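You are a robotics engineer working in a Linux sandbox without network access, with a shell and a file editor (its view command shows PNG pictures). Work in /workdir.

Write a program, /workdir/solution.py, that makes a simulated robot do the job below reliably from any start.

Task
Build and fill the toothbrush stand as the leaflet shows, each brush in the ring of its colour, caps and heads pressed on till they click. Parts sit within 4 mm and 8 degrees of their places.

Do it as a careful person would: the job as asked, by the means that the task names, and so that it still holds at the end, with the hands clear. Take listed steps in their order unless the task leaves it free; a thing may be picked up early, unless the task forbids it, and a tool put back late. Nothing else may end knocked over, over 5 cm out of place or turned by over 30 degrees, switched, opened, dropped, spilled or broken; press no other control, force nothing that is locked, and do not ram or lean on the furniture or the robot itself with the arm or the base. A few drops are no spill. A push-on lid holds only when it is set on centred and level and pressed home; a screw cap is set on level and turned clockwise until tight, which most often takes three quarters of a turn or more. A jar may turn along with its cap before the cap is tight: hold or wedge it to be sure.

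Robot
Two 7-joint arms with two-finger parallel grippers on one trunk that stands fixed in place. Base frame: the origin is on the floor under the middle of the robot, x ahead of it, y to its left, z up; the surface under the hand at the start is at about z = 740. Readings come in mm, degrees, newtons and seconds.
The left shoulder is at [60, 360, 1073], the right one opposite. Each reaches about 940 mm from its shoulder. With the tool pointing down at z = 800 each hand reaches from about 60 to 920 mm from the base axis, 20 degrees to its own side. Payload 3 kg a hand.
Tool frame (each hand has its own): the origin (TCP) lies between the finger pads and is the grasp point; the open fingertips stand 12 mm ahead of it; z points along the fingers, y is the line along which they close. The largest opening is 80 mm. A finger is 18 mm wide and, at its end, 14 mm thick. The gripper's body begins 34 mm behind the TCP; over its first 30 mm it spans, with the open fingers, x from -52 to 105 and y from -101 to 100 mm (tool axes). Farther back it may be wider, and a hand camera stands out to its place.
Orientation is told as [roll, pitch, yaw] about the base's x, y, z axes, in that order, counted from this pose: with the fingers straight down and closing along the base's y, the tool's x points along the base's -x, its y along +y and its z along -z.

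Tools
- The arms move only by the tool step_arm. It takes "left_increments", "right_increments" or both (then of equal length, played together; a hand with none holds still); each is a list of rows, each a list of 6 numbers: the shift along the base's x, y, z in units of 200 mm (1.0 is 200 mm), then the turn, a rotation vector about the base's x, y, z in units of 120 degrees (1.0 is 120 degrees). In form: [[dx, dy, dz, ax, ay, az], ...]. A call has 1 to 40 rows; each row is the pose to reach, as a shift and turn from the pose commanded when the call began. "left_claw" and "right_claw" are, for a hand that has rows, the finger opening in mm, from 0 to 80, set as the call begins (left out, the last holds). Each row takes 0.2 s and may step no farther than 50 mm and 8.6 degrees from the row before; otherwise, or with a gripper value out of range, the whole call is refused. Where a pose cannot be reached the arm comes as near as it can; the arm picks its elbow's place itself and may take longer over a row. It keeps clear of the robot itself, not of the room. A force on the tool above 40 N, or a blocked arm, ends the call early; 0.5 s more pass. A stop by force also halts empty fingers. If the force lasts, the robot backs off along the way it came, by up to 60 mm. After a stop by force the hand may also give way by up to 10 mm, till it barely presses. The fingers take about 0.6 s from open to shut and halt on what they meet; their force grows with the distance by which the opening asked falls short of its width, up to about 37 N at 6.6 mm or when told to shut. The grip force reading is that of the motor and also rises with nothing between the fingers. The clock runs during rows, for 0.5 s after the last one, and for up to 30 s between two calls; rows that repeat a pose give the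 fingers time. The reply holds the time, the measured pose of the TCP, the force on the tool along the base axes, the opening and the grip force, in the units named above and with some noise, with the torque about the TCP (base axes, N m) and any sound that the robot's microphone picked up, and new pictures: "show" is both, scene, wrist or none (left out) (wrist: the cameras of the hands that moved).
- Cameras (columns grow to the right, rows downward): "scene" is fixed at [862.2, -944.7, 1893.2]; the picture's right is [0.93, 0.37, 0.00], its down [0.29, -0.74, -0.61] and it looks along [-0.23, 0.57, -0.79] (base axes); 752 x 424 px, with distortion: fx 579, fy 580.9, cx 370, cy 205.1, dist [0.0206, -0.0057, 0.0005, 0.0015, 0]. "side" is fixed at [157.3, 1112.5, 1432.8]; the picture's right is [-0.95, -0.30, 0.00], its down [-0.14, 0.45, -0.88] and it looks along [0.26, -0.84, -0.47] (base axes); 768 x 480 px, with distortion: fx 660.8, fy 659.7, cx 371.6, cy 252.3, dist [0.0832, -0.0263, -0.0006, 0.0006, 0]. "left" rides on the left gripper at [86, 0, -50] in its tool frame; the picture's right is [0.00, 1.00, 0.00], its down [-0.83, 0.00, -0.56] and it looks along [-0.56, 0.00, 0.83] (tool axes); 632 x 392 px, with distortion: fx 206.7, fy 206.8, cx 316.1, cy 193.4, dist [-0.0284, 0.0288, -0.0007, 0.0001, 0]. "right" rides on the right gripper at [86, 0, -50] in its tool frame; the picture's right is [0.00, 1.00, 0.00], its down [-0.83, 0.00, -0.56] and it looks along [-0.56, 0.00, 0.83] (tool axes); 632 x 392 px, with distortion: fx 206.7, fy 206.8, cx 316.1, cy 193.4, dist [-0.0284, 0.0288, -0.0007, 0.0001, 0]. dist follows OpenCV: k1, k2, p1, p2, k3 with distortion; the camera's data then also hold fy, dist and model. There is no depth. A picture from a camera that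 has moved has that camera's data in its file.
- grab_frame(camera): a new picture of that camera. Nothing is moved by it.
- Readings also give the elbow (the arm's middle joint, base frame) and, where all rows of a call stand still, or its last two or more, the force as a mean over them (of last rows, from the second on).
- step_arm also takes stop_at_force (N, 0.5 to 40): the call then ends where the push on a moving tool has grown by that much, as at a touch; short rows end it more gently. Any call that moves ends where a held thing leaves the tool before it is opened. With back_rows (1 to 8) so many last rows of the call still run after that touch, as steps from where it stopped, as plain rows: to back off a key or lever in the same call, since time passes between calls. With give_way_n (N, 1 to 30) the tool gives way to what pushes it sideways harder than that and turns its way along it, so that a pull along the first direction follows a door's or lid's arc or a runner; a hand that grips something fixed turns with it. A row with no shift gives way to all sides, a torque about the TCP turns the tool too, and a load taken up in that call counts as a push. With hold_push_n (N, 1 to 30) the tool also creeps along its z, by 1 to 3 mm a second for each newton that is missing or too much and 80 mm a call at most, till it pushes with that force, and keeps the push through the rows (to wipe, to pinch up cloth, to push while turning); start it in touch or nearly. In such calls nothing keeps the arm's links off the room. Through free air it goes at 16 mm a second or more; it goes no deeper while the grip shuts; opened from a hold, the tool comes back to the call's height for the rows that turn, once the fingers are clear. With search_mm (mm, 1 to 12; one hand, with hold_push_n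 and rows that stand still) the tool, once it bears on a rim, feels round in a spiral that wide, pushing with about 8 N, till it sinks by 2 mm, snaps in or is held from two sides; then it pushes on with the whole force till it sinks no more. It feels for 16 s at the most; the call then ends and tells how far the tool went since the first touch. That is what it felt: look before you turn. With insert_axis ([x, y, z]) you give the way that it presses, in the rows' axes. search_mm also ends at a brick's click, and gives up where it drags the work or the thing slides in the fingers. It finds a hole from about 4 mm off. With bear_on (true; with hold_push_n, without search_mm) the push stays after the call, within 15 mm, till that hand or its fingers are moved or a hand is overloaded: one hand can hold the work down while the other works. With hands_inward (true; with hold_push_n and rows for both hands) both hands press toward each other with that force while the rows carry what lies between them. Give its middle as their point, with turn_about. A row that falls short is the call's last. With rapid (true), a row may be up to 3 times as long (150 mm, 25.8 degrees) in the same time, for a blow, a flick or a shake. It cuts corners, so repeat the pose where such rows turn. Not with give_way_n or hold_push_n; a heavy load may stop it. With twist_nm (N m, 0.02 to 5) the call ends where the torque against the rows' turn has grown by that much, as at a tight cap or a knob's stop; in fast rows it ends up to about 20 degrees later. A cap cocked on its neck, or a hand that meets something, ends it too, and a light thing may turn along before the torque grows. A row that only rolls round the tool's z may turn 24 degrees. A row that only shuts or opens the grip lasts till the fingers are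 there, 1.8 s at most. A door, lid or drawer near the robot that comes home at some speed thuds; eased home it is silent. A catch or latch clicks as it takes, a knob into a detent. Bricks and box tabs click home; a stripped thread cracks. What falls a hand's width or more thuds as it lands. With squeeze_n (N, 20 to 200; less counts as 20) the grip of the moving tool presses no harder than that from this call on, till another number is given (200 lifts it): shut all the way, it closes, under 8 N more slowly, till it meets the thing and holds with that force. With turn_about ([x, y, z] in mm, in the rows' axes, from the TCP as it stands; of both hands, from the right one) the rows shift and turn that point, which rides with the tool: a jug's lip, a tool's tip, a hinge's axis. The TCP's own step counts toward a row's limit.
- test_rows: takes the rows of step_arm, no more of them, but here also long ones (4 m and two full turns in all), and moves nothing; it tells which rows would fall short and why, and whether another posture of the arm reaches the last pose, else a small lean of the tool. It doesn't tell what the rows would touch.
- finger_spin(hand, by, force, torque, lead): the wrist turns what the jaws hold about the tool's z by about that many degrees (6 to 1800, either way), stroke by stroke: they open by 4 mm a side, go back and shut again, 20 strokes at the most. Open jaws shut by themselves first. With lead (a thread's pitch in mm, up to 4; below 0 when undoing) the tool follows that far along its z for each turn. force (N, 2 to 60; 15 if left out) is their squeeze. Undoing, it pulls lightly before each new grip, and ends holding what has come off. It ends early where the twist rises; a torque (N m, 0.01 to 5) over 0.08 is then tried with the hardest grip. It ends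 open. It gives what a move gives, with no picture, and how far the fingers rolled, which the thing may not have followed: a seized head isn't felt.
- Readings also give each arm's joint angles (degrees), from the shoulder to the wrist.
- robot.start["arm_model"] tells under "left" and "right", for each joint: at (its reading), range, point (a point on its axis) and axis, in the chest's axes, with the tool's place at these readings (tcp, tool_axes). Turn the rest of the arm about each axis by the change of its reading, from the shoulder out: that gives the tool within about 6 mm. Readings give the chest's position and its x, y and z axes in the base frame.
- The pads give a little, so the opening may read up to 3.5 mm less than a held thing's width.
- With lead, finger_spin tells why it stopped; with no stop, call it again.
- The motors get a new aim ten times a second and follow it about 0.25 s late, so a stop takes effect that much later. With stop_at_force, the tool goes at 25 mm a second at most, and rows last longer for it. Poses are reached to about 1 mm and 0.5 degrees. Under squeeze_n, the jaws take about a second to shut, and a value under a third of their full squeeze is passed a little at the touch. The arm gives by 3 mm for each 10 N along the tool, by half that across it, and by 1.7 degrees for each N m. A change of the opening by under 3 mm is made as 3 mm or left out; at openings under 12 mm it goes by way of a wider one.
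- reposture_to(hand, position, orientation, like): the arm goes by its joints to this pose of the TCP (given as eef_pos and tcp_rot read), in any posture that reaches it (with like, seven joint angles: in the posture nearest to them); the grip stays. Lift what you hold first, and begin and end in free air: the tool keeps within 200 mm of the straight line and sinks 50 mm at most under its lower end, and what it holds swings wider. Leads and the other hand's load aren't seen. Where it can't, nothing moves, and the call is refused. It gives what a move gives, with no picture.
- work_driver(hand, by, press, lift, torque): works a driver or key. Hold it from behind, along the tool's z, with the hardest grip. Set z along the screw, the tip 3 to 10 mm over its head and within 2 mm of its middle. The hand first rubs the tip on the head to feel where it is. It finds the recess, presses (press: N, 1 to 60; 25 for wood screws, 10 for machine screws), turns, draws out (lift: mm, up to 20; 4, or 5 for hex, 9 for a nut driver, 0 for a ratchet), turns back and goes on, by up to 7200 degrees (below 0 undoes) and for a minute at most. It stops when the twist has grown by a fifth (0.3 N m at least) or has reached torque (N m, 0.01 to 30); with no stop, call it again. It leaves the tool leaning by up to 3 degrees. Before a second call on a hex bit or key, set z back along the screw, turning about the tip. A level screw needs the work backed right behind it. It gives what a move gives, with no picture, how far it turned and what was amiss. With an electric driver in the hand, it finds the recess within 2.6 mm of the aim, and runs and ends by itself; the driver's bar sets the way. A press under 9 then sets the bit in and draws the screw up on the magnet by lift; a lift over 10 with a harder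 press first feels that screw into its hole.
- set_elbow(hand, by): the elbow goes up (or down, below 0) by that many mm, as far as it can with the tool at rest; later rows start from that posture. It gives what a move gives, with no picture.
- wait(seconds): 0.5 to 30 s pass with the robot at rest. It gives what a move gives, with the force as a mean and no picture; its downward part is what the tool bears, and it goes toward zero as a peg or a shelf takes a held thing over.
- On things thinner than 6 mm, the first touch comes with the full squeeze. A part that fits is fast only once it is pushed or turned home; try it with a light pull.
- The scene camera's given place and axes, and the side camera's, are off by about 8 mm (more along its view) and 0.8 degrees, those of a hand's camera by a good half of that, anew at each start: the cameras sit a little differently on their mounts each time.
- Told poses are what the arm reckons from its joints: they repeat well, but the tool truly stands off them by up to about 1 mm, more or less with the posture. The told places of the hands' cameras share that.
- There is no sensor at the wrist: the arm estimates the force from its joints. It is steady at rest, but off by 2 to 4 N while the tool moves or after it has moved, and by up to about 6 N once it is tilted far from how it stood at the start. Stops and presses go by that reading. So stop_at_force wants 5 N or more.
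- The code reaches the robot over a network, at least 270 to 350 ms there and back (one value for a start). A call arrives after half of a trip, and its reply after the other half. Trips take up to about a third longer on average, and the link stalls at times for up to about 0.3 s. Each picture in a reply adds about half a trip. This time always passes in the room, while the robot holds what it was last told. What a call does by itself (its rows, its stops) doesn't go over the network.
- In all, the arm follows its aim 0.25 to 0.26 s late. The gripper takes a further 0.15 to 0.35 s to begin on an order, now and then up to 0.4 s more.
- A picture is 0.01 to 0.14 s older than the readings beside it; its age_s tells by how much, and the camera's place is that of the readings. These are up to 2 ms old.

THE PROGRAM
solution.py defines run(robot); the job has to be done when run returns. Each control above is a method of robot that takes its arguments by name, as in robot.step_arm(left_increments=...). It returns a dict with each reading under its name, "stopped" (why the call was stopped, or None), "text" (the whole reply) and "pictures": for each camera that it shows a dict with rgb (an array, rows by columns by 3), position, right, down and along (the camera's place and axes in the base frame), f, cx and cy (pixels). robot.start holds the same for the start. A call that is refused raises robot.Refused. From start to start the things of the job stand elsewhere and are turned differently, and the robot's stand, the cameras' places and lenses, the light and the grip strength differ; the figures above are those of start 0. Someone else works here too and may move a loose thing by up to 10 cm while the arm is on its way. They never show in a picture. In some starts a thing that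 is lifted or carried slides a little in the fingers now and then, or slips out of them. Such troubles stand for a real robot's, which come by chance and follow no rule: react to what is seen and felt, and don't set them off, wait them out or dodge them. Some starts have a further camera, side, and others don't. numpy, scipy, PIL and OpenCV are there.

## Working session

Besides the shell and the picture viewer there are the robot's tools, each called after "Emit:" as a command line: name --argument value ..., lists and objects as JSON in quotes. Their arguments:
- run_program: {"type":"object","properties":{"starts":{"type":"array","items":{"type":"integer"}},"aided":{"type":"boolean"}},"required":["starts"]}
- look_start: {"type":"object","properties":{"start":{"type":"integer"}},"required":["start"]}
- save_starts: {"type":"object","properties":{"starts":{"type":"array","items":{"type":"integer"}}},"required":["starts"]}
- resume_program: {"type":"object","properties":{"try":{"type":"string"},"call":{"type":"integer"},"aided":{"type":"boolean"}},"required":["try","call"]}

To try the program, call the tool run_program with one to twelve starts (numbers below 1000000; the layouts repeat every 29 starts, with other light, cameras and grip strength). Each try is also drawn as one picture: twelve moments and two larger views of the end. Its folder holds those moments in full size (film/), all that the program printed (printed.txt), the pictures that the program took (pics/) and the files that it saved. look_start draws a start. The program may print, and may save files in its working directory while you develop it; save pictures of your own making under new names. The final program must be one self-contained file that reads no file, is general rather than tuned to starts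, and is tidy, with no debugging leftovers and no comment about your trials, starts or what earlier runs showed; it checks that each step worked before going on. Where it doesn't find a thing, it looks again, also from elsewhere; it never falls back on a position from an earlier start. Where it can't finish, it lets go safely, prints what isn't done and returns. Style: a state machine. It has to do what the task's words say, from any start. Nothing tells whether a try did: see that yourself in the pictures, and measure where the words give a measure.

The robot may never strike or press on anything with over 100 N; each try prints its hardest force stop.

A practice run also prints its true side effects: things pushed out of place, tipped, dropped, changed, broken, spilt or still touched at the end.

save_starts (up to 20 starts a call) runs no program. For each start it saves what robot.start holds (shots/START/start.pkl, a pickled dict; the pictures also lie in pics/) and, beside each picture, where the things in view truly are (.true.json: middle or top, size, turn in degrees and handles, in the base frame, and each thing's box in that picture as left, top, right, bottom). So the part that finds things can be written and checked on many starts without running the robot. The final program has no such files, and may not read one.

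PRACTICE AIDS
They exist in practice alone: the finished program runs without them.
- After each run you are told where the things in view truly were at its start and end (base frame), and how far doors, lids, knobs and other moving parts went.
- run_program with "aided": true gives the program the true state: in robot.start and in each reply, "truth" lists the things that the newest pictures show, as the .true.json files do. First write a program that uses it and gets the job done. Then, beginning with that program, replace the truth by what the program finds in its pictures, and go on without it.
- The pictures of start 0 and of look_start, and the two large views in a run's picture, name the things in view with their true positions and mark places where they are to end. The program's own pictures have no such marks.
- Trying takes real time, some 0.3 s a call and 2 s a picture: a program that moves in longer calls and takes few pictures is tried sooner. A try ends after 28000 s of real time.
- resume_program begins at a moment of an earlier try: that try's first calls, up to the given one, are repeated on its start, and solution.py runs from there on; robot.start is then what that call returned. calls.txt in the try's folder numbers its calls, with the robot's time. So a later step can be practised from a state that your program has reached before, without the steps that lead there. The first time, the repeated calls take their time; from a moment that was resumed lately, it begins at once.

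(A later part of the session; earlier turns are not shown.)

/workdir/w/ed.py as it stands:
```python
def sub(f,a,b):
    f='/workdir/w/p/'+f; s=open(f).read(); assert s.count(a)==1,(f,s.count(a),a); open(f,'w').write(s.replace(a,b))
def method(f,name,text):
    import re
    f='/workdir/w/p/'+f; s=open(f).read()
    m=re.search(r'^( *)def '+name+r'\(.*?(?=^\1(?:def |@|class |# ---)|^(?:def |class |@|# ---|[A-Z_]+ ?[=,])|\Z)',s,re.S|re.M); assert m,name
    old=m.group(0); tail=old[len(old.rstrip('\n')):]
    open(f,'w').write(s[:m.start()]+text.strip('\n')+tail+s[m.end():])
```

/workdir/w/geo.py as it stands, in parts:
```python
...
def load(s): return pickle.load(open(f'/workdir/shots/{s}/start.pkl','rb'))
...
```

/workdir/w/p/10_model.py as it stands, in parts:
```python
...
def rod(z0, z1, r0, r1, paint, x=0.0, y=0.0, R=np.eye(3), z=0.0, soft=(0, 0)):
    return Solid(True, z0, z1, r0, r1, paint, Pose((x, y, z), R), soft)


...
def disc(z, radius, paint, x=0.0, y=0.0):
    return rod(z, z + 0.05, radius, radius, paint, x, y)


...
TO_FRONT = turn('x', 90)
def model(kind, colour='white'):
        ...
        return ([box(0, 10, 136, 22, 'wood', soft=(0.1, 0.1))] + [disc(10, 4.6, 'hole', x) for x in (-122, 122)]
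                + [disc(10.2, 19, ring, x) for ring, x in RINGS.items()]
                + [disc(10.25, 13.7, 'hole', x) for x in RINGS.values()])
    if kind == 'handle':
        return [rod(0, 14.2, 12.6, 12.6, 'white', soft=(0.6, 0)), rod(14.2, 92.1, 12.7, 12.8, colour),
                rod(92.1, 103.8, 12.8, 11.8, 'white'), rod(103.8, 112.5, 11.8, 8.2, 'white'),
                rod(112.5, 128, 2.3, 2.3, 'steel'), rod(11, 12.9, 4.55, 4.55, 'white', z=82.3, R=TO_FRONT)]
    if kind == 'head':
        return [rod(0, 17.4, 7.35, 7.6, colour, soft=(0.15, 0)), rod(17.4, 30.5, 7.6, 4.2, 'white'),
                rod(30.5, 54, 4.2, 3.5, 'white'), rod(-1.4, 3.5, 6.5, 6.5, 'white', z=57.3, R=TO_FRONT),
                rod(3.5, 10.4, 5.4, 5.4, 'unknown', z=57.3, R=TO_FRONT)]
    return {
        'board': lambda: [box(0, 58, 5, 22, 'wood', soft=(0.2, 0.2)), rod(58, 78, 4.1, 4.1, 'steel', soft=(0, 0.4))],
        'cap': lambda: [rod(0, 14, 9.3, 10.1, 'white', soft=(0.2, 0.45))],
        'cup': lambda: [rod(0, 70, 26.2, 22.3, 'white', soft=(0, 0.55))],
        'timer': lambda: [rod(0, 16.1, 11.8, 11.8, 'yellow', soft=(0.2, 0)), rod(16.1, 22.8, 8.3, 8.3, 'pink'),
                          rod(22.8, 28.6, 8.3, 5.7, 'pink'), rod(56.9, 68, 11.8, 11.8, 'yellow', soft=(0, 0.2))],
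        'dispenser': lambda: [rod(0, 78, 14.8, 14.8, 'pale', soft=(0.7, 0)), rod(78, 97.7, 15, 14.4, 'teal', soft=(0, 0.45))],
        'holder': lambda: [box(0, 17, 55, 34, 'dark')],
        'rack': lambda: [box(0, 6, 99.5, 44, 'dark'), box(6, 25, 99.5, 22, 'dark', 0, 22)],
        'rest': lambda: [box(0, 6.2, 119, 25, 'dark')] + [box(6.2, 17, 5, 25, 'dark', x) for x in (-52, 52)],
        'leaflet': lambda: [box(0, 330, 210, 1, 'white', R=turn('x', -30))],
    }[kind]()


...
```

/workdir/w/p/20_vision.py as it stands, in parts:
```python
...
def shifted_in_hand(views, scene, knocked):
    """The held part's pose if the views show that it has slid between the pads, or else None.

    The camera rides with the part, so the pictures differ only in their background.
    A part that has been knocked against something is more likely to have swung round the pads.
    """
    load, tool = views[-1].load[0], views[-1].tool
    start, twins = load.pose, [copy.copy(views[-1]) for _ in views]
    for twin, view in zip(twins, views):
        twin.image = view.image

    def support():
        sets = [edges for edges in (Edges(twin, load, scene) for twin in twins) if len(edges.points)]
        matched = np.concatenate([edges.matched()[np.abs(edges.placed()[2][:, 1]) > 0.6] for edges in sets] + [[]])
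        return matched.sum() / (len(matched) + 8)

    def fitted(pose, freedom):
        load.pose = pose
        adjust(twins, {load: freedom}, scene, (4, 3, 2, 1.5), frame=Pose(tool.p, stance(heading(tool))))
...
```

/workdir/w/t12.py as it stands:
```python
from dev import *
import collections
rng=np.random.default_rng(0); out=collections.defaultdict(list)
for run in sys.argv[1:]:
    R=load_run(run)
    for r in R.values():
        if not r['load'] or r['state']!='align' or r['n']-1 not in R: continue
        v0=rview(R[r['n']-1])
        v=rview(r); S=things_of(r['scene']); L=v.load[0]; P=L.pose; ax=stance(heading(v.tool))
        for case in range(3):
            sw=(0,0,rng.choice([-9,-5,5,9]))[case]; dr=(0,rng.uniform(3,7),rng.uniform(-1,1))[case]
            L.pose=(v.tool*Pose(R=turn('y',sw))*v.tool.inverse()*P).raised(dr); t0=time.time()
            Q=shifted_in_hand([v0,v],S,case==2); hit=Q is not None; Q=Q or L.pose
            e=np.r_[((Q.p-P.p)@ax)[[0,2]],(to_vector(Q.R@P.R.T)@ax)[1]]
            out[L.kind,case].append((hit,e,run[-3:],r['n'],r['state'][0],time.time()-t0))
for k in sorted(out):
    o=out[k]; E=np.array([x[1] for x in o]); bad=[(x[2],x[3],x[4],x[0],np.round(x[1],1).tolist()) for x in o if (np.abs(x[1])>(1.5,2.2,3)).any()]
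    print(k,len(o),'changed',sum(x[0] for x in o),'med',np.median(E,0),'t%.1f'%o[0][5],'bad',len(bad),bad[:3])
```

View /workdir/w/a.png

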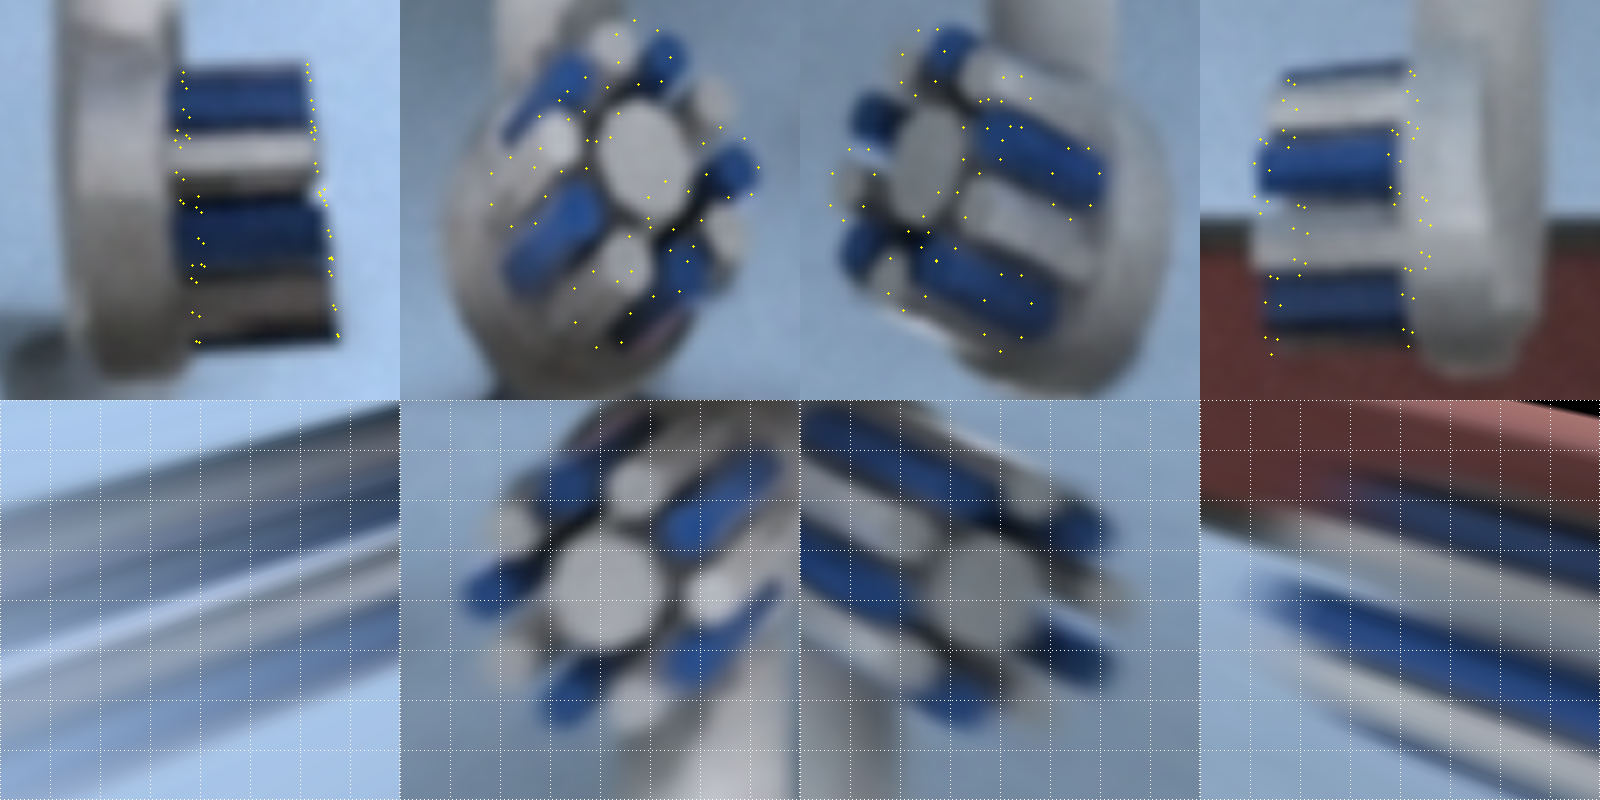

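```bash
cd /workdir/w; cp -r p p_old1; python3 - <<'E'
from ed import *
f='10_model.py'
sub(f,"""        return [rod(0, 17.4, 7.35, 7.6, colour, soft=(0.15, 0)), rod(17.4, 30.5, 7.6, 4.2, 'white'),
                rod(30.5, 54, 4.2, 3.5, 'white'), rod(-1.4, 3.5, 6.5, 6.5, 'white', z=57.3, R=TO_FRONT),
                rod(3.5, 10.4, 5.4, 5.4, 'unknown', z=57.3, R=TO_FRONT)]
""","""        tufts = [rod(3.5, 10, 1.15, 1.15, colour, 4.4 * np.cos(angle), z=57.5 + 4.4 * np.sin(angle), R=TO_FRONT)
                 for angle in np.radians(range(36, 360, 72))]
        return [rod(0, 17.4, 7.35, 7.6, colour, soft=(0.15, 0)), rod(17.4, 30.5, 7.6, 4.2, 'white'),
                rod(30.5, 54, 4.2, 3.5, 'white'), rod(-1.4, 3.5, 6.5, 6.5, 'white', z=57.4, R=TO_FRONT),
                rod(3.5, 9.9, 4.2, 4.2, 'pale', z=57.5, R=TO_FRONT)] + tufts
""")
sub(f,"rod(0, 70, 26.2, 22.3, 'white', soft=(0, 0.55))","rod(0, 70, 26.5, 22.4, 'white', soft=(-0.3, 0.55))")
sub(f,"rod(0, 16.1, 11.8, 11.8, 'yellow', soft=(0.2, 0))","rod(0, 16.1, 11.8, 11.8, 'yellow', soft=(0.7, 0))")
sub(f,"rod(0, 78, 14.8, 14.8, 'pale', soft=(0.7, 0))","rod(0, 78, 15.1, 15.1, 'pale', soft=(0.4, 0))")
sub(f,"[rod(0, 14, 9.3, 10.1, 'white', soft=(0.2, 0.45))]","[rod(0, 14, 9.6, 10.1, 'white', soft=(0.3, 0.45)), disc(-0.05, 4.3, 'grey')]")
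sub('20_vision.py',"""    start, twins = load.pose, [copy.copy(views[-1]) for _ in views]
    for twin, view in zip(twins, views):
        twin.image = view.image
""","""    start, twins = load.pose, [copy.copy(views[-1]) for _ in range(3)]
    twins[0].image = views[0].image
""")
sub('20_vision.py',"    The camera rides with the part, so the pictures differ only in their background.\n","    The camera rides with the part, so the two pictures differ only in their background; the later counts twice.\n")
E
(python3 t12.py 014_start102 014_start104 > o1.txt &  python3 t12.py 014_start105 014_start106 > o2.txt; wait); cut -c1-230 o1.txt o2.txt | grep -v ", 0).*bad 0" | grep -v "handle\|shelf\|board"; cat t10.py
```

```text
('cap', 0) 4 changed 2 med [0.54 0.   1.72] t0.4 bad 2 [('102', 101, 'a', True, [1.1, 0.7, 3.4]), ('104', 113, 'a', True, [1.8, -1.1, 6.1])]
('cap', 1) 4 changed 4 med [ 0.    0.28 -0.  ] t0.4 bad 1 [('104', 113, 'a', True, [1.4, -0.5, 6.4])]
('cap', 2) 4 changed 4 med [0.35 0.41 1.3 ] t0.4 bad 2 [('102', 101, 'a', True, [1.1, 0.6, 3.3]), ('104', 113, 'a', True, [1.6, -0.9, 5.3])]
('cup', 1) 4 changed 4 med [ 0.36 -0.09  0.8 ] t0.8 bad 0 []
('cup', 2) 4 changed 4 med [ 0.44 -0.15  0.73] t0.7 bad 0 []
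('dispenser', 1) 2 changed 2 med [ 0.17 -0.45 -0.09] t0.8 bad 0 []
('dispenser', 2) 2 changed 2 med [-0.01 -0.36 -0.15] t0.8 bad 0 []
('head', 0) 8 changed 1 med [0. 0. 0.] t0.9 bad 1 [('104', 224, 'a', True, [0.0, 2.8, 0.0])]
('head', 1) 8 changed 8 med [-0.   -0.01 -0.  ] t0.8 bad 1 [('104', 224, 'a', True, [-0.0, 3.2, 0.0])]
('head', 2) 8 changed 8 med [-0.03 -0.19  0.13] t0.9 bad 1 [('104', 224, 'a', True, [0.7, 2.8, 0.8])]
('timer', 1) 2 changed 2 med [-0.   -0.63 -0.  ] t0.9 bad 0 []
('timer', 2) 2 changed 2 med [-0.52 -0.43 -0.66] t0.9 bad 0 []
('cap', 1) 4 changed 4 med [ 0.   -0.21 -0.  ] t0.4 bad 1 [('106', 98, 'a', True, [2.1, -1.7, 9.1])]
('cap', 2) 4 changed 3 med [-0.46 -0.06 -2.05] t0.4 bad 3 [('105', 114, 'a', True, [-0.9, 0.5, -3.7]), ('106', 98, 'a', True, [2.8, -2.4, 9.0]), ('106', 117, 'a', False, [-1.4, -0.6, -5.0])]
('cup', 0) 4 changed 1 med [-0.  0. -0.] t0.8 bad 1 [('106', 317, 'a', True, [-2.0, 1.2, -1.8])]
('cup', 1) 4 changed 4 med [ 0.38 -0.16  0.79] t0.8 bad 0 []
('cup', 2) 4 changed 4 med [ 0.46 -0.22  0.78] t0.8 bad 1 [('106', 317, 'a', True, [-2.0, 1.2, -1.8])]
('dispenser', 1) 2 changed 2 med [0.01 0.05 0.  ] t0.8 bad 0 []
('dispenser', 2) 2 changed 2 med [ 0.14 -0.15 -0.07] t0.8 bad 0 []
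('head', 0) 8 changed 2 med [ 0. -0. -0.] t1.0 bad 1 [('106', 250, 'a', True, [1.7, -0.1, 2.9])]
('head', 1) 8 changed 8 med [-0.    0.08 -0.  ] t0.9 bad 1 [('106', 250, 'a', True, [1.7, 0.4, 3.8])]
('head', 2) 8 changed 7 med [-0.42 -0.03 -0.4 ] t1.0 bad 2 [('106', 196, 'a', False, [5.8, -0.8, 9.0]), ('106', 250, 'a', True, [1.8, 0.0, 3.4])]
('timer', 1) 2 changed 2 med [0.5  0.25 0.32] t0.9 bad 0 []
('timer', 2) 2 changed 2 med [ 0.16  0.17 -0.14] t0.8 bad 0 []
from dev import *
import geo
class R: pass
SE=[('board',None,-122,40,8),('board',None,122,40,8),('shelf',None,0,40,66),('cap',None,-122,40,76),('cap',None,122,40,76)]+[('handle',c,x,40,8) for c,x in RINGS.items()]+[('head',c,x,40,120) for c,x in RINGS.items()]+[('timer',None,28,-36,8),('dispenser',None,-28,-36,8),('cup',None,-96,-36,18),('cup',None,96,-36,18)]
LF={(s%29):[d for d in pickle.load(open(f'det{s}.pkl','rb')) if d[0]=='leaflet'][0] for s in range(100,112)}
for s in map(int,sys.argv[1:]):
    r=R(); r.start=geo.load(s); arms=[Arm(r,'left'),Arm(r,'right')]; S=from_truth(geo.truth(s)); t0=time.time()
    if s in LF: S.append(Thing('leaflet',Pose(LF[s][2],LF[s][3])))
    base=[t for t in S if t.kind=='base'][0]; done=[]; line=''
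    xs=min(t.pose.p[0] for t in S); table=(np.array([xs-50,-700]),np.array([xs+670,700]))
    for k,c,x,y,z in SE:
        seat=base.pose*Pose((x,y,z)); P=[t for t in S if t.kind==k and t not in done and c in(None,t.colour)]
        if not P: line+=' ?'; continue
        W=[w for w in (next(transfers(arms,p,seat,HANDLING[k].symmetry,S,30),None) for p in P) if w]
        w=min(W,key=lambda w:w.cost) if W else None; p=w.part if w else P[0]; tag=''
        if not w or w.cost>10:
            o=stopovers(arms,p,seat,S,table)
            if o and (not w or o[0].cost<w.cost): w=o[0]; tag='*'
        line+=f' {k[:3]}'+(f'{tag}{w.arm.name[0].upper()}{w.cost:.0f}'+(f'/{180-w.grasp.lean:.0f}' if w.grasp.lean<179 else '') if w else '!!!')
        p.pose=seat; done.append(p)
    print(s,line,round(time.time()-t0),flush=True)
```

```bash
cd /workdir/w; wc -l p/*; cat p/10_model.py
```

```text
  320 p/10_model.py
  275 p/20_vision.py
  174 p/30_search.py
  221 p/40_arm.py
  124 p/50_plan.py
  411 p/60_job.py
 1525 total
"""Builds the toothbrush stand and fills it, guided by the two hand cameras.

Every part has a model made of convex solids. The same models serve to find the parts
in the pictures, to fit their poses to the pictures' edges and to keep the hands clear.
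Lengths are in mm, angles in degrees, forces in N.
"""
import collections
import copy
import functools
import heapq
import itertools

import cv2
import numpy as np
from scipy.spatial.transform import Rotation

TABLE = 740.0
UP = np.array([0.0, 0.0, 1.0])


# ----------------------------------------------------------------------------- geometry

def turn(axis, angle):
    return Rotation.from_euler(axis, angle, degrees=True).as_matrix()


def from_vector(vector):
    return Rotation.from_rotvec(vector, degrees=True).as_matrix()


def to_vector(matrix):
    return Rotation.from_matrix(matrix).as_rotvec(degrees=True)


def wrap(angle, period=360.0):
    return (angle + period / 2) % period - period / 2


def length(vector):
    return np.linalg.norm(vector, axis=-1)


def unit(vector):
    return vector / np.maximum(length(vector), 1e-9)[..., None]


def grid(*axes):
    return np.stack(np.meshgrid(*axes, indexing='ij'), -1).reshape(-1, len(axes))


def spaced(low, high, step):
    """The middles of equal steps of at most that length from low to high."""
    count = max(1, int(np.ceil((high - low) / step)))
    return low + (np.arange(count) + 0.5) * (high - low) / count


class Pose:
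    def __init__(self, p=(0, 0, 0), R=np.eye(3)):
        self.p, self.R = np.array(p, float), np.array(R, float)

    def __mul__(self, other):
        return Pose(self.apply(other.p), self.R @ other.R)

    def inverse(self):
        return Pose(-self.R.T @ self.p, self.R.T)

    def apply(self, points):
        return np.asarray(points, float) @ self.R.T + self.p

    def local(self, points):
        return (np.asarray(points, float) - self.p) @ self.R

    def shifted(self, shift):
        return Pose(self.p + shift, self.R)

    def raised(self, height):
        return self.shifted(UP * height)

    @property
    def yaw(self):
        return np.degrees(np.arctan2(self.R[1, 0] - self.R[0, 1], self.R[0, 0] + self.R[1, 1]))

    @property
    def lean(self):
        return np.degrees(np.arccos(np.clip(self.R[2, 2], -1, 1)))


def upright(x, y, z, yaw=0.0):
    return Pose((x, y, z), turn('z', yaw))


# ------------------------------------------------------------------------------- models

PAINTS = {
    'table': (93, 110, 130), 'wood': (132, 107, 74), 'hole': (67, 51, 32), 'white': (162, 162, 162),
    'grey': (103, 108, 116), 'dark': (38, 41, 45), 'steel': (112, 113, 116), 'yellow': (160, 135, 35),
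    'teal': (38, 114, 118), 'pink': (132, 72, 98), 'green': (48, 102, 65), 'blue': (36, 64, 118),
    'orange': (140, 84, 30), 'pale': (135, 143, 152), 'unknown': (90, 90, 90)}
PAINT = {name: index for index, name in enumerate(PAINTS)}
RGB = np.array(list(PAINTS.values()), float)
VAGUE = tuple(PAINT[name] for name in ('pale', 'unknown', 'steel', 'hole'))
COLOURS = ('pink', 'green', 'blue', 'orange')


class Solid:
    """A convex piece along its own z: a cone frustum with end radii a and b, or a box
    with half sides a and b. soft tells how far rounding draws in the edges at its two ends."""

    def __init__(self, is_round, z0, z1, a, b, paint, pose, soft):
        self.is_round, self.z0, self.z1, self.a, self.b, self.soft = is_round, z0, z1, a, b, soft
        self.paint, self.pose, self.flat = PAINT[paint], pose, z1 - z0 < 0.2
        if is_round:
            angle = np.arange(24) * np.pi / 12
            slope = (a - b) / (z1 - z0)
            sides = np.c_[np.cos(angle), np.sin(angle), np.full(24, slope)]
            limits = np.full(24, a * np.cos(np.pi / 24) + slope * z0)
        else:
            sides, limits = np.array([[1, 0, 0], [-1, 0, 0], [0, 1, 0], [0, -1, 0]]), [a, a, b, b]
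        normals = np.vstack([UP, -UP, sides])
        self.normals = unit(normals) @ pose.R.T
        self.limits = np.r_[z1, -z0, limits] / length(normals) + self.normals @ pose.p
        self.centre = pose.apply((0, 0, (z0 + z1) / 2))
        self.radius = np.hypot(max(a, b) if is_round else np.hypot(a, b), (z1 - z0) / 2)

    def entry(self, eye, rays):
        """How far each ray runs to the solid (infinite if it misses), and the face it meets."""
        rate = rays @ self.normals.T
        reach = (self.limits - self.normals @ eye) / np.where(np.abs(rate) < 1e-9, 1e-9, rate)
        inward = np.where(rate <= -1e-9, reach, -np.inf)
        near, far = inward.max(1), np.where(rate > -1e-9, reach, np.inf).min(1)
        return np.where((near < far) & (near > 0), near, np.inf), self.normals[inward.argmax(1)]

    def distance(self, points):
        x, y, z = self.pose.local(points).T
        height = np.maximum(z - self.z1, self.z0 - z)
        if self.is_round:
            gaps = np.c_[np.hypot(x, y) - np.interp(z, [self.z0, self.z1], [self.a, self.b]), height]
        else:
            gaps = np.c_[np.abs(x) - self.a, np.abs(y) - self.b, height]
        return length(np.maximum(gaps, 0)) + np.minimum(gaps.max(1), 0)

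    def creases(self):
        """Points on the solid's edges, the edges' directions, and the shifts that rounding gives them."""
        step = np.clip(self.radius / 6, 1.5, 6)
        ends = [(self.z1, self.b, self.soft[1], -1)] + ([] if self.flat else [(self.z0, self.a, self.soft[0], 1)])
        rows = []
        for z, radius, soft, inward in ends:
            if self.is_round:
                for angle in spaced(0, 2 * np.pi, min(step, 2.5) / radius):
                    c, s = np.cos(angle), np.sin(angle)
                    rows.append((radius * c, radius * s, z, -s, c, 0, -soft * c, -soft * s, soft * inward))
                continue
            for side in (-1, 1):
                rows += [(x, side * self.b, z, 1, 0, 0, 0, -soft * side, soft * inward)
                         for x in spaced(1 - self.a, self.a - 1, min(step, self.a / 4))]
                rows += [(side * self.a, y, z, 0, 1, 0, -soft * side, 0, soft * inward)
                         for y in spaced(1 - self.b, self.b - 1, min(step, self.b / 4))]
        if not self.is_round and self.z1 - self.z0 > 5:
            rows += [(x * self.a, y * self.b, z, 0, 0, 1, -x * self.soft[1], -y * self.soft[1], 0)
                     for x, y, z in grid([-1, 1], [-1, 1], spaced(self.z0 + 1, self.z1 - 1, step))]
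        points, ways, shifts = np.split(np.array(rows, float), 3, 1)
        return self.pose.apply(points), ways @ self.pose.R.T, shifts @ self.pose.R.T

    def outline(self, eye):
        """The creases and, of a round solid, the two lines of its silhouette as seen from eye."""
        points, ways, shifts = ([part] for part in self.creases)
        x, y, z = self.pose.local(eye)
        slope = (self.b - self.a) / (self.z1 - self.z0)
        ratio = (self.a + slope * (z - self.z0)) / max(np.hypot(x, y), 1e-6)
        if self.is_round and not self.flat and abs(ratio) < 0.95:
            heights = spaced(self.z0, self.z1, 2.0)
            for side in (-1, 1):
                angle = np.arctan2(y, x) + side * np.arccos(ratio)
                out = np.array([np.cos(angle), np.sin(angle), 0])
                radii = self.a + slope * (heights - self.z0)
                points.append(self.pose.apply(radii[:, None] * out + heights[:, None] * UP))
                ways.append(np.tile(self.pose.R @ unit(out * slope + UP), (len(heights), 1)))
                shifts.append(np.zeros((len(heights), 3)))
        return np.vstack(points), np.vstack(ways), np.vstack(shifts)

    def moved(self, pose):
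        return Solid(self.is_round, self.z0, self.z1, self.a, self.b, list(PAINTS)[self.paint],
                     pose * self.pose, self.soft)


def rod(z0, z1, r0, r1, paint, x=0.0, y=0.0, R=np.eye(3), z=0.0, soft=(0, 0)):
    return Solid(True, z0, z1, r0, r1, paint, Pose((x, y, z), R), soft)


def box(z0, z1, half_x, half_y, paint, x=0.0, y=0.0, R=np.eye(3), z=0.0, soft=(0, 0)):
    return Solid(False, z0, z1, half_x, half_y, paint, Pose((x, y, z), R), soft)


def disc(z, radius, paint, x=0.0, y=0.0):
    return rod(z, z + 0.05, radius, radius, paint, x, y)


RINGS = dict(zip(COLOURS, (-78.0, -26.0, 26.0, 78.0)))
TO_FRONT = turn('x', 90)


def model(kind, colour='white'):
    """The solids of a thing, in its own frame: the origin under its middle, its front towards -y."""
    if kind == 'base':
        return ([box(0, 18, 140, 72, 'wood'), disc(18, 16, 'hole', -28, -36), disc(18, 12.5, 'hole', 28, -36)]
                + [disc(18, 13.5, 'hole', x, 40) for x in RINGS.values()]
                + [box(18, 18.05, 6, 22.9, 'hole', x, 40) for x in (-122, 122)]
                + [rod(18, 27.8, 23.6, 21.7, 'grey', x, -36, soft=(0, 0.7)) for x in (-96, 96)])
    if kind == 'shelf':
        return ([box(0, 10, 136, 22, 'wood', soft=(0.1, 0.1))] + [disc(10, 4.6, 'hole', x) for x in (-122, 122)]
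                + [disc(10.2, 19, ring, x) for ring, x in RINGS.items()]
                + [disc(10.25, 13.7, 'hole', x) for x in RINGS.values()])
    if kind == 'handle':
        return [rod(0, 14.2, 12.6, 12.6, 'white', soft=(0.6, 0)), rod(14.2, 92.1, 12.7, 12.8, colour),
                rod(92.1, 103.8, 12.8, 11.8, 'white'), rod(103.8, 112.5, 11.8, 8.2, 'white'),
                rod(112.5, 128, 2.3, 2.3, 'steel'), rod(11, 12.9, 4.55, 4.55, 'white', z=82.3, R=TO_FRONT)]
    if kind == 'head':
        tufts = [rod(3.5, 10, 1.15, 1.15, colour, 4.4 * np.cos(angle), z=57.5 + 4.4 * np.sin(angle), R=TO_FRONT)
                 for angle in np.radians(range(36, 360, 72))]
        return [rod(0, 17.4, 7.35, 7.6, colour, soft=(0.15, 0)), rod(17.4, 30.5, 7.6, 4.2, 'white'),
                rod(30.5, 54, 4.2, 3.5, 'white'), rod(-1.4, 3.5, 6.5, 6.5, 'white', z=57.4, R=TO_FRONT),
                rod(3.5, 9.9, 4.2, 4.2, 'pale', z=57.5, R=TO_FRONT)] + tufts
    return {
        'board': lambda: [box(0, 58, 5, 22, 'wood', soft=(0.2, 0.2)), rod(58, 78, 4.1, 4.1, 'steel', soft=(0, 0.4))],
        'cap': lambda: [rod(0, 14, 9.6, 10.1, 'white', soft=(0.3, 0.45)), disc(-0.05, 4.3, 'grey')],
        'cup': lambda: [rod(0, 70, 26.5, 22.4, 'white', soft=(-0.3, 0.55))],
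        'timer': lambda: [rod(0, 16.1, 11.8, 11.8, 'yellow', soft=(0.7, 0)), rod(16.1, 22.8, 8.3, 8.3, 'pink'),
                          rod(22.8, 28.6, 8.3, 5.7, 'pink'), rod(56.9, 68, 11.8, 11.8, 'yellow', soft=(0, 0.2))],
        'dispenser': lambda: [rod(0, 78, 15.1, 15.1, 'pale', soft=(0.4, 0)), rod(78, 97.7, 15, 14.4, 'teal', soft=(0, 0.45))],
        'holder': lambda: [box(0, 17, 55, 34, 'dark')],
        'rack': lambda: [box(0, 6, 99.5, 44, 'dark'), box(6, 25, 99.5, 22, 'dark', 0, 22)],
        'rest': lambda: [box(0, 6.2, 119, 25, 'dark')] + [box(6.2, 17, 5, 25, 'dark', x) for x in (-52, 52)],
        'leaflet': lambda: [box(0, 330, 210, 1, 'white', R=turn('x', -30))],
    }[kind]()


class Thing:
    def __init__(self, kind, pose, colour='white', solids=None):
        self.kind, self.colour, self.pose, self.height = kind, colour, pose, pose.p[2]
        self.solids = solids or model(kind, colour)
        self.middle = np.mean([solid.centre for solid in self.solids], 0)
        self.radius = max(length(solid.centre - self.middle) + solid.radius for solid in self.solids)
        self.group = [self]

    def __str__(self):
        return self.kind if self.colour == 'white' else f'{self.colour} {self.kind}'

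    @property
    def centre(self):
        return self.pose.apply(self.middle)

    def skeleton(self):
        return np.vstack([solid.creases[0] for solid in self.solids if not solid.flat])

    @property
    def points(self):
        return self.pose.apply(self.skeleton)

    def distance(self, points):
        local = self.pose.local(points)
        return np.min([solid.distance(local) for solid in self.solids if not solid.flat], 0)

    def clearance(self, others, enough=25.0):
        """The smallest gap to other things; no more than enough is told."""
        own = self.points
        low, high, least = own.min(0) - enough, own.max(0) + enough, enough
        for other in others:
            if other is self or length(other.centre - self.centre) > other.radius + self.radius + enough:
                continue
            theirs = other.points
            near = theirs[((theirs > low) & (theirs < high)).all(1)]
            mine = own[((own > theirs.min(0) - enough) & (own < theirs.max(0) + enough)).all(1)]
            for thing, points in ((self, near), (other, mine)):
                if len(points):
                    least = min(least, thing.distance(points).min())
        return least

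    def level(self):
        """Stands the thing upright at the height of what bears it."""
        self.pose = upright(*self.pose.p[:2], self.height, self.pose.yaw)

    def join(self, group):
        """Leaves the things it stood with and stands with these from now on."""
        self.group.remove(self)
        self.group = group
        group.append(self)

    def carry_to(self, pose):
        """Moves the thing together with those it stands with."""
        change = pose * self.pose.inverse()
        for member in self.group:
            member.pose = change * member.pose


def within(eye, rays, centre, radius):
    """Which of the rays (unit vectors) pass through that ball."""
    offset = centre - eye
    return rays @ offset > np.sqrt(max(offset @ offset - radius ** 2, 0)) if length(offset) > radius \
        else np.ones(len(rays), bool)


def cast(things, eye, rays):
    """What each ray meets first: its distance, paint, surface normal and the thing's index."""
    depth = np.where(rays[:, 2] < -1e-3, (TABLE - 0.01 - eye[2]) / np.minimum(rays[:, 2], -1e-3), 1e5)
    paint, owner = np.full(len(rays), PAINT['table']), np.full(len(rays), -1)
    normal = np.tile(UP, (len(rays), 1))
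    for index, thing in enumerate(things):
        near = np.flatnonzero(within(eye, rays, thing.centre, thing.radius))
        origin, ways = thing.pose.local(eye), rays[near] @ thing.pose.R
        for solid in thing.solids if len(near) else ():
            some = within(origin, ways, solid.centre, solid.radius)
            if some.any():
                reach, face = solid.entry(origin, ways[some])
                first = reach < depth[near[some]]
                hit = near[some][first]
                depth[hit], paint[hit], owner[hit] = reach[first], solid.paint, index
                normal[hit] = face[first] @ thing.pose.R.T
    return depth, paint, normal, owner
```

```bash
cd /workdir/w; cat p/20_vision.py
```

```text
# ------------------------------------------------------------------------------- vision

FINGER_OUTLINE = (((0, 14.5), 9.5, (0, 14.5), -7), ((7, 16), -6, (11, 26.5), -22), ((11, 26.5), -22, (11, 26.5), -36))


def sample(image, pixels):
    """The image's values at pixels of any shape (..., 2)."""
    flat = pixels.reshape(-1, 2).astype(np.float32)
    rows = np.resize(flat, (len(flat) // 4096 + 1, 4096, 2)) if len(flat) > 4096 else flat[None]
    values = cv2.remap(image, rows, None, cv2.INTER_LINEAR)
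    return values.reshape(-1, *image.shape[2:])[:len(flat)].reshape(*pixels.shape[:-1], *image.shape[2:])


def chroma(rgb):
    log = np.log(np.maximum(rgb, 0) + 12.0)
    return log[..., 0] - log[..., 1], log[..., 2] - log[..., 1], log.mean(-1)


def likeness(rgb):
    """For colours (..., 3), how likely each of the paints is, allowing for shade."""
    red, blue, light = (part[..., None] for part in chroma(rgb))
    paint_red, paint_blue, paint_light = (part.astype(np.float32) for part in chroma(RGB))
    spread = 0.06 + 0.13 * np.hypot(paint_red, paint_blue)
    shade = light - paint_light
    misfit = ((red - paint_red) ** 2 + (blue - paint_blue) ** 2) / spread ** 2 \
        + (shade / np.where(shade < 0, np.float32(0.33), np.float32(0.22))) ** 2
    return (1 + misfit / 8) ** -4


class Lens:
    """What is learnt of one hand camera: how it is off on its mount and the table's hue in it."""

    def __init__(self):
        self.mount, self.hue, self.gains = np.zeros(6), None, np.ones(3, np.float32)


class View:
    """A picture of a hand camera, free of distortion and balanced on the table's colour."""

    def __init__(self, picture, tool, opening, lens, load=None):
        self.tool, self.opening, self.lens, self.offset = tool, opening, lens, np.zeros(3)
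        self.load = [copy.copy(load)] if load else []
        self.told = Pose(picture['position'], np.array([picture[k] for k in ('right', 'down', 'along')]).T)
        self.focal = np.array([picture['f'], picture.get('fy', picture['f'])])
        self.centre = np.array([picture['cx'], picture['cy']])
        self.size = np.array(picture['rgb'].shape[1::-1])
        matrix = np.array([[self.focal[0], 0, self.centre[0]], [0, self.focal[1], self.centre[1]], [0, 0, 1]])
        source, _ = cv2.initUndistortRectifyMap(matrix, np.array(picture.get('dist', [0] * 5), float), None, matrix,
                                                tuple(self.size), cv2.CV_32FC2)
        self.inside = ((source > 2) & (source < self.size - 3)).all(-1)
        self.image = cv2.remap(picture['rgb'].astype(np.float32), source, None, cv2.INTER_CUBIC)
        self.update()
        self.balance()
        self.image = cv2.GaussianBlur(self.image * lens.gains, (0, 0), 0.6)

    def update(self):
        """Takes over the latest corrections of the camera's place."""
        mount = self.lens.mount
        self.camera = (self.told * Pose(mount[:3], from_vector(mount[3:]))).shifted(self.offset)
        self.eye = self.camera.p
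        hidden = (~self.inside).astype(np.uint8)
        for side, (near, z0, far, z1) in itertools.product((-1, 1), FINGER_OUTLINE):
            corners = [(x, side * (self.opening / 2 + y), z) for x in (-9.5, 9.5)
                       for span, z in ((near, z0), (far, z1)) for y in span]
            pixels = np.round(self.project(self.tool.apply(corners))).astype(np.int32)
            cv2.fillConvexPoly(hidden, cv2.convexHull(pixels), 1)
        hidden[-24:] = 1
        margin = 5 if mount.any() else 21
        self.usable = 1.0 - cv2.dilate(hidden, np.ones((margin, margin), np.uint8)).astype(np.float32)

    def balance(self):
        """Finds the gains that give the table, the bluest large surface in view, its usual colour."""
        pixels = grid(*(np.arange(4, size, 6) for size in self.size))
        colours = sample(self.image, pixels)[(sample(self.usable, pixels) > 0.5) & (self.rays(pixels)[:, 2] < -0.3)]
        red, blue, light = chroma(colours)
        tint = blue - red
        if self.lens.hue is None:
            self.lens.hue = np.percentile(tint, 88, method='nearest')
            for _ in range(4):
                self.lens.hue = np.percentile(tint[np.abs(tint - self.lens.hue) < 0.06], 50, method='nearest')
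        table = np.abs(tint - self.lens.hue) < 0.06
        if table.sum() > 100:
            lit = np.median(colours[table & (light >= np.median(light[table]))], 0)
            self.lens.gains = (RGB[PAINT['table']] / np.maximum(lit, 1)).astype(np.float32)

    def project(self, points):
        local = self.camera.local(points)
        return local[..., :2] / np.maximum(local[..., 2:], 1e-3) * self.focal + self.centre

    def rays(self, pixels):
        return unit(np.c_[(pixels - self.centre) / self.focal, np.ones(len(pixels))] @ self.camera.R.T)

    def shows(self, points):
        return sample(self.usable, np.clip(self.project(points), -9, 9999)) > 0.99

    def paints(self):
        """For each paint a picture of how surely a pixel shows it."""
        like = likeness(self.image)
        return np.moveaxis(like / (like.max(-1, keepdims=True) + 0.01), -1, 0).astype(np.float32).copy()

    def explained(self, things):
        """A picture of how surely each pixel shows one of these things."""
        covered = {}
        for thing in things + self.load:
            for solid in thing.solids:
                points = thing.pose.apply(solid.creases[0])
                points = points[self.camera.local(points)[:, 2] > 20]
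                if len(points) > 2:
                    mask = covered.setdefault(solid.paint, np.zeros(self.usable.shape, np.float32))
                    cv2.fillConvexPoly(mask, cv2.convexHull(np.round(self.project(points)).astype(np.int32)), 1)
        shares = [cv2.dilate(mask, np.ones((3, 3))) * self.paints[paint] for paint, mask in covered.items()]
        return np.clip(2 * np.max(shares, 0), 0, 1) if shares else np.float32(0)


class Edges:
    """The edges of a thing that a view should show, and the colour step across each.

    The hand shades what it holds and takes it before any background, so there any step counts.
    """

    def __init__(self, view, thing, scene):
        self.view, self.thing, self.any_step = view, thing, thing in view.load
        origin = thing.pose.local(view.eye)
        points, ways, shifts = (np.vstack(part) for part in zip(*(solid.outline(origin) for solid in thing.solids)))
        seen = view.shows(thing.pose.apply(points))
        self.points, self.ways = points[seen], ways[seen]
        self.step, self.sides = np.zeros((0, 3)), np.zeros((2, 0), int)
        if not seen.any():
            return
        world, pixels, across = self.placed()
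        scene = [thing] + [other for other in scene + view.load if other is not thing]
        probes = np.vstack([pixels, pixels - 1.3 * across, pixels + 1.3 * across])
        depth, paint, normal, owner = (part.reshape(3, len(pixels), *part.shape[1:])
                                       for part in cast(scene, view.eye, view.rays(probes)))
        distance = length(world - view.eye)
        colour = RGB[paint] * (0.64 + 0.36 * np.maximum(normal[..., 2:], 0))
        step, mean = colour[2] - colour[1], unit(colour[2] + colour[1])
        step -= 0.6 * mean * (step * mean).sum(1, keepdims=True)
        covered = ((owner[1:] != 0) & (depth[1:] < distance + 3)).any(0)
        keep = (depth[0] > distance - 1.5) & (owner[1:] == 0).any(0) & ~covered
        keep &= ((length(step) > 11) | (self.any_step & (owner[1] != owner[2]))) & (paint[1:] != PAINT['unknown']).all(0)
        self.points, self.ways = (points + shifts)[seen][keep], self.ways[keep]
        self.step, self.sides = step[keep], paint[1:, keep]

    def placed(self):
        world = self.thing.pose.apply(self.points)
        pixels = self.view.project(world)
        along = unit(self.view.project(world + 0.1 * self.ways @ self.thing.pose.R.T) - pixels)
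        return world, pixels, along[:, ::-1] * (1, -1)

    def measure(self, reach):
        """For each edge point: whether the picture has that edge within reach pixels, how far
        off it lies, the point, and the pixels by which it moves per mm."""
        world, pixels, across = self.placed()
        offsets = np.arange(-np.ceil(reach) - 1, np.ceil(reach) + 1.1, 0.5)
        line = pixels[:, None] + offsets[:, None] * across[:, None]
        profile = sample(self.view.image, line)
        rise, offsets = profile[:, 2:] - profile[:, :-2], offsets[1:-1]
        slope = length(rise) if self.any_step else (rise * unit(self.step)[:, None]).sum(2)
        size = np.full(len(line), 60.0) if self.any_step else length(self.step)
        before, at, after = slope[:, :-2], slope[:, 1:-1], slope[:, 2:]
        peaks = (at >= before) & (at > after) & (sample(self.view.usable, line[:, 2:-2]) > 0.99)
        merit = np.minimum(at, 0.35 * size[:, None]) / (1 + (offsets[1:-1] / reach) ** 2 * 1.5)
        rows, best = np.arange(len(at)), np.where(peaks, merit, 0).argmax(1)
        before, at, after = before[rows, best], at[rows, best], after[rows, best]
        found = peaks[rows, best] & (at > np.maximum(2.5, 0.07 * size))
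        gap = offsets[best + 1] + 0.25 * (before - after) / np.minimum(before - 2 * at + after, -1e-6)
        local = self.view.camera.local(world)
        scaled = across * self.view.focal
        rate = np.c_[scaled, -(scaled * local[:, :2]).sum(1) / local[:, 2]] / local[:, 2:]
        return found, gap, world, rate @ self.view.camera.R.T

    def matched(self):
        """Which edge points the picture bears out, in place and in colour."""
        if not len(self.points):
            return np.zeros(0, bool)
        found, gap, _, _ = self.measure(2)
        if self.any_step:
            return found & (np.abs(gap) < 1.0)
        _, pixels, across = self.placed()
        like = likeness(sample(self.view.image, pixels + np.array([-2.0, 2.0])[:, None, None] * across))
        fitting = np.take_along_axis(like, self.sides[..., None], 2)[..., 0] > 0.1 * like.max(2)
        return found & (np.abs(gap) < 1.3) & fitting.any(0)


def quality(views, thing, scene):
    """The share of a thing's edge points that the views bear out, and their number."""
    matched = np.concatenate([Edges(view, thing, scene).matched() for view in views])
    return matched.sum() / (len(matched) + 4), len(matched)


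STANDING = (30, 30, 0.01, 0.01, 0.01, 10)


def adjust(views, freedoms, scene, reaches=(5, 3, 2, 1.5), frame=None, calibrate=False):
    """Fits the poses of things to the views' edges, and the cameras' mounts too if asked.

    freedoms tells for each thing how far it may be off along x, y, z and round them: in the
    axes and about the origin of frame, or else in the room's axes about the thing's foot.
    """
    things = list(freedoms)
    lenses = list(dict.fromkeys(view.lens for view in views)) if calibrate else []
    spreads = np.concatenate([freedoms[thing] for thing in things] + [(6, 6, 6, 1, 1, 1)] * len(lenses)
                             + [(0.3, 0.3, 0.3)] * (len(views) * calibrate))
    frames = {thing: frame or Pose(thing.pose.p) for thing in things}
    total = np.zeros(len(spreads))
    for stage, reach in enumerate(reaches):
        if stage % 2 == 0:
            sets = [Edges(view, thing, scene) for view in views for thing in things]
        blocks = []
        for edges in (edges for edges in sets if len(edges.points)):
            view, axes = edges.view, frames[edges.thing]
            found, gap, world, rate = edges.measure(reach)
            columns = [6 * things.index(edges.thing) + np.arange(6)]
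            slopes = [rate @ axes.R, np.radians(np.cross(world - axes.p, rate)) @ axes.R]
            if calibrate:
                columns += [6 * (len(things) + lenses.index(view.lens)) + np.arange(6),
                            6 * (len(things) + len(lenses)) + 3 * views.index(view) + np.arange(3)]
                slopes += [-rate @ view.camera.R, -np.radians(np.cross(world - view.eye, rate)) @ view.camera.R, -rate]
            blocks.append((np.concatenate(columns), np.hstack(slopes)[found], gap[found]))
        change = np.zeros(len(spreads))
        for scale in reach * np.array([0.5, 0.35, 0.25, 0.2, 0.2]):
            system, right = np.diag(spreads ** -2.0), -total * spreads ** -2.0
            for columns, slopes, gap in blocks:
                weight = 1 / (1 + ((gap - slopes @ change[columns]) / scale) ** 2) / (0.5 + scale) ** 2
                system[np.ix_(columns, columns)] += slopes.T @ (slopes * weight[:, None])
                right[columns] += slopes.T @ (gap * weight)
            change = np.linalg.solve(system, right)
        total += change
        for thing, twist in zip(things, change[:6 * len(things)].reshape(-1, 6)):
            axes = frames[thing]
            thing.pose = axes * Pose(twist[:3], from_vector(twist[3:])) * axes.inverse() * thing.pose
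            frames[thing] = axes.shifted(axes.R @ twist[:3])
        if calibrate:
            rest = change[6 * len(things):]
            for lens, twist in zip(lenses, rest[:6 * len(lenses)].reshape(-1, 6)):
                lens.mount = lens.mount + twist
            for view, shift in zip(views, rest[6 * len(lenses):].reshape(-1, 3)):
                view.offset = view.offset + shift
                view.update()


def shifted_in_hand(views, scene, knocked):
    """The held part's pose if the views show that it has slid between the pads, or else None.

    The camera rides with the part, so the two pictures differ only in their background; the later counts twice.
    A part that has been knocked against something is more likely to have swung round the pads.
    """
    load, tool = views[-1].load[0], views[-1].tool
    start, twins = load.pose, [copy.copy(views[-1]) for _ in range(3)]
    twins[0].image = views[0].image

    def support():
        sets = [edges for edges in (Edges(twin, load, scene) for twin in twins) if len(edges.points)]
        matched = np.concatenate([edges.matched()[np.abs(edges.placed()[2][:, 1]) > 0.6] for edges in sets] + [[]])
        return matched.sum() / (len(matched) + 8)

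    def fitted(pose, freedom):
        load.pose = pose
        adjust(twins, {load: freedom}, scene, (4, 3, 2, 1.5), frame=Pose(tool.p, stance(heading(tool))))
        return support(), load.pose

    before = twins[0].project(load.points)
    results = [fitted(start.raised(-drop), (0.02, 0.02, 3, 0.02, 0.02, 0.02)) for drop in np.arange(-2.5, 13, 2.5)]
    for swing, drop in itertools.product(range(-12, 13, 4), (-2, 1, 5)):
        share, pose = fitted((tool * Pose(R=turn('y', swing)) * tool.inverse() * start).raised(-drop),
                             (0.2, 0.02, 3, 0.02, 3, 0.02))
        results.append((share - (0.04 if knocked else 0.1), pose))
    share, best = max(results, key=lambda result: result[0])
    load.pose = start
    moved = np.percentile(length(twins[0].project(best.apply(load.skeleton)) - before), 80)
    return best if moved > 2.0 and share > support() + 0.06 else None
```

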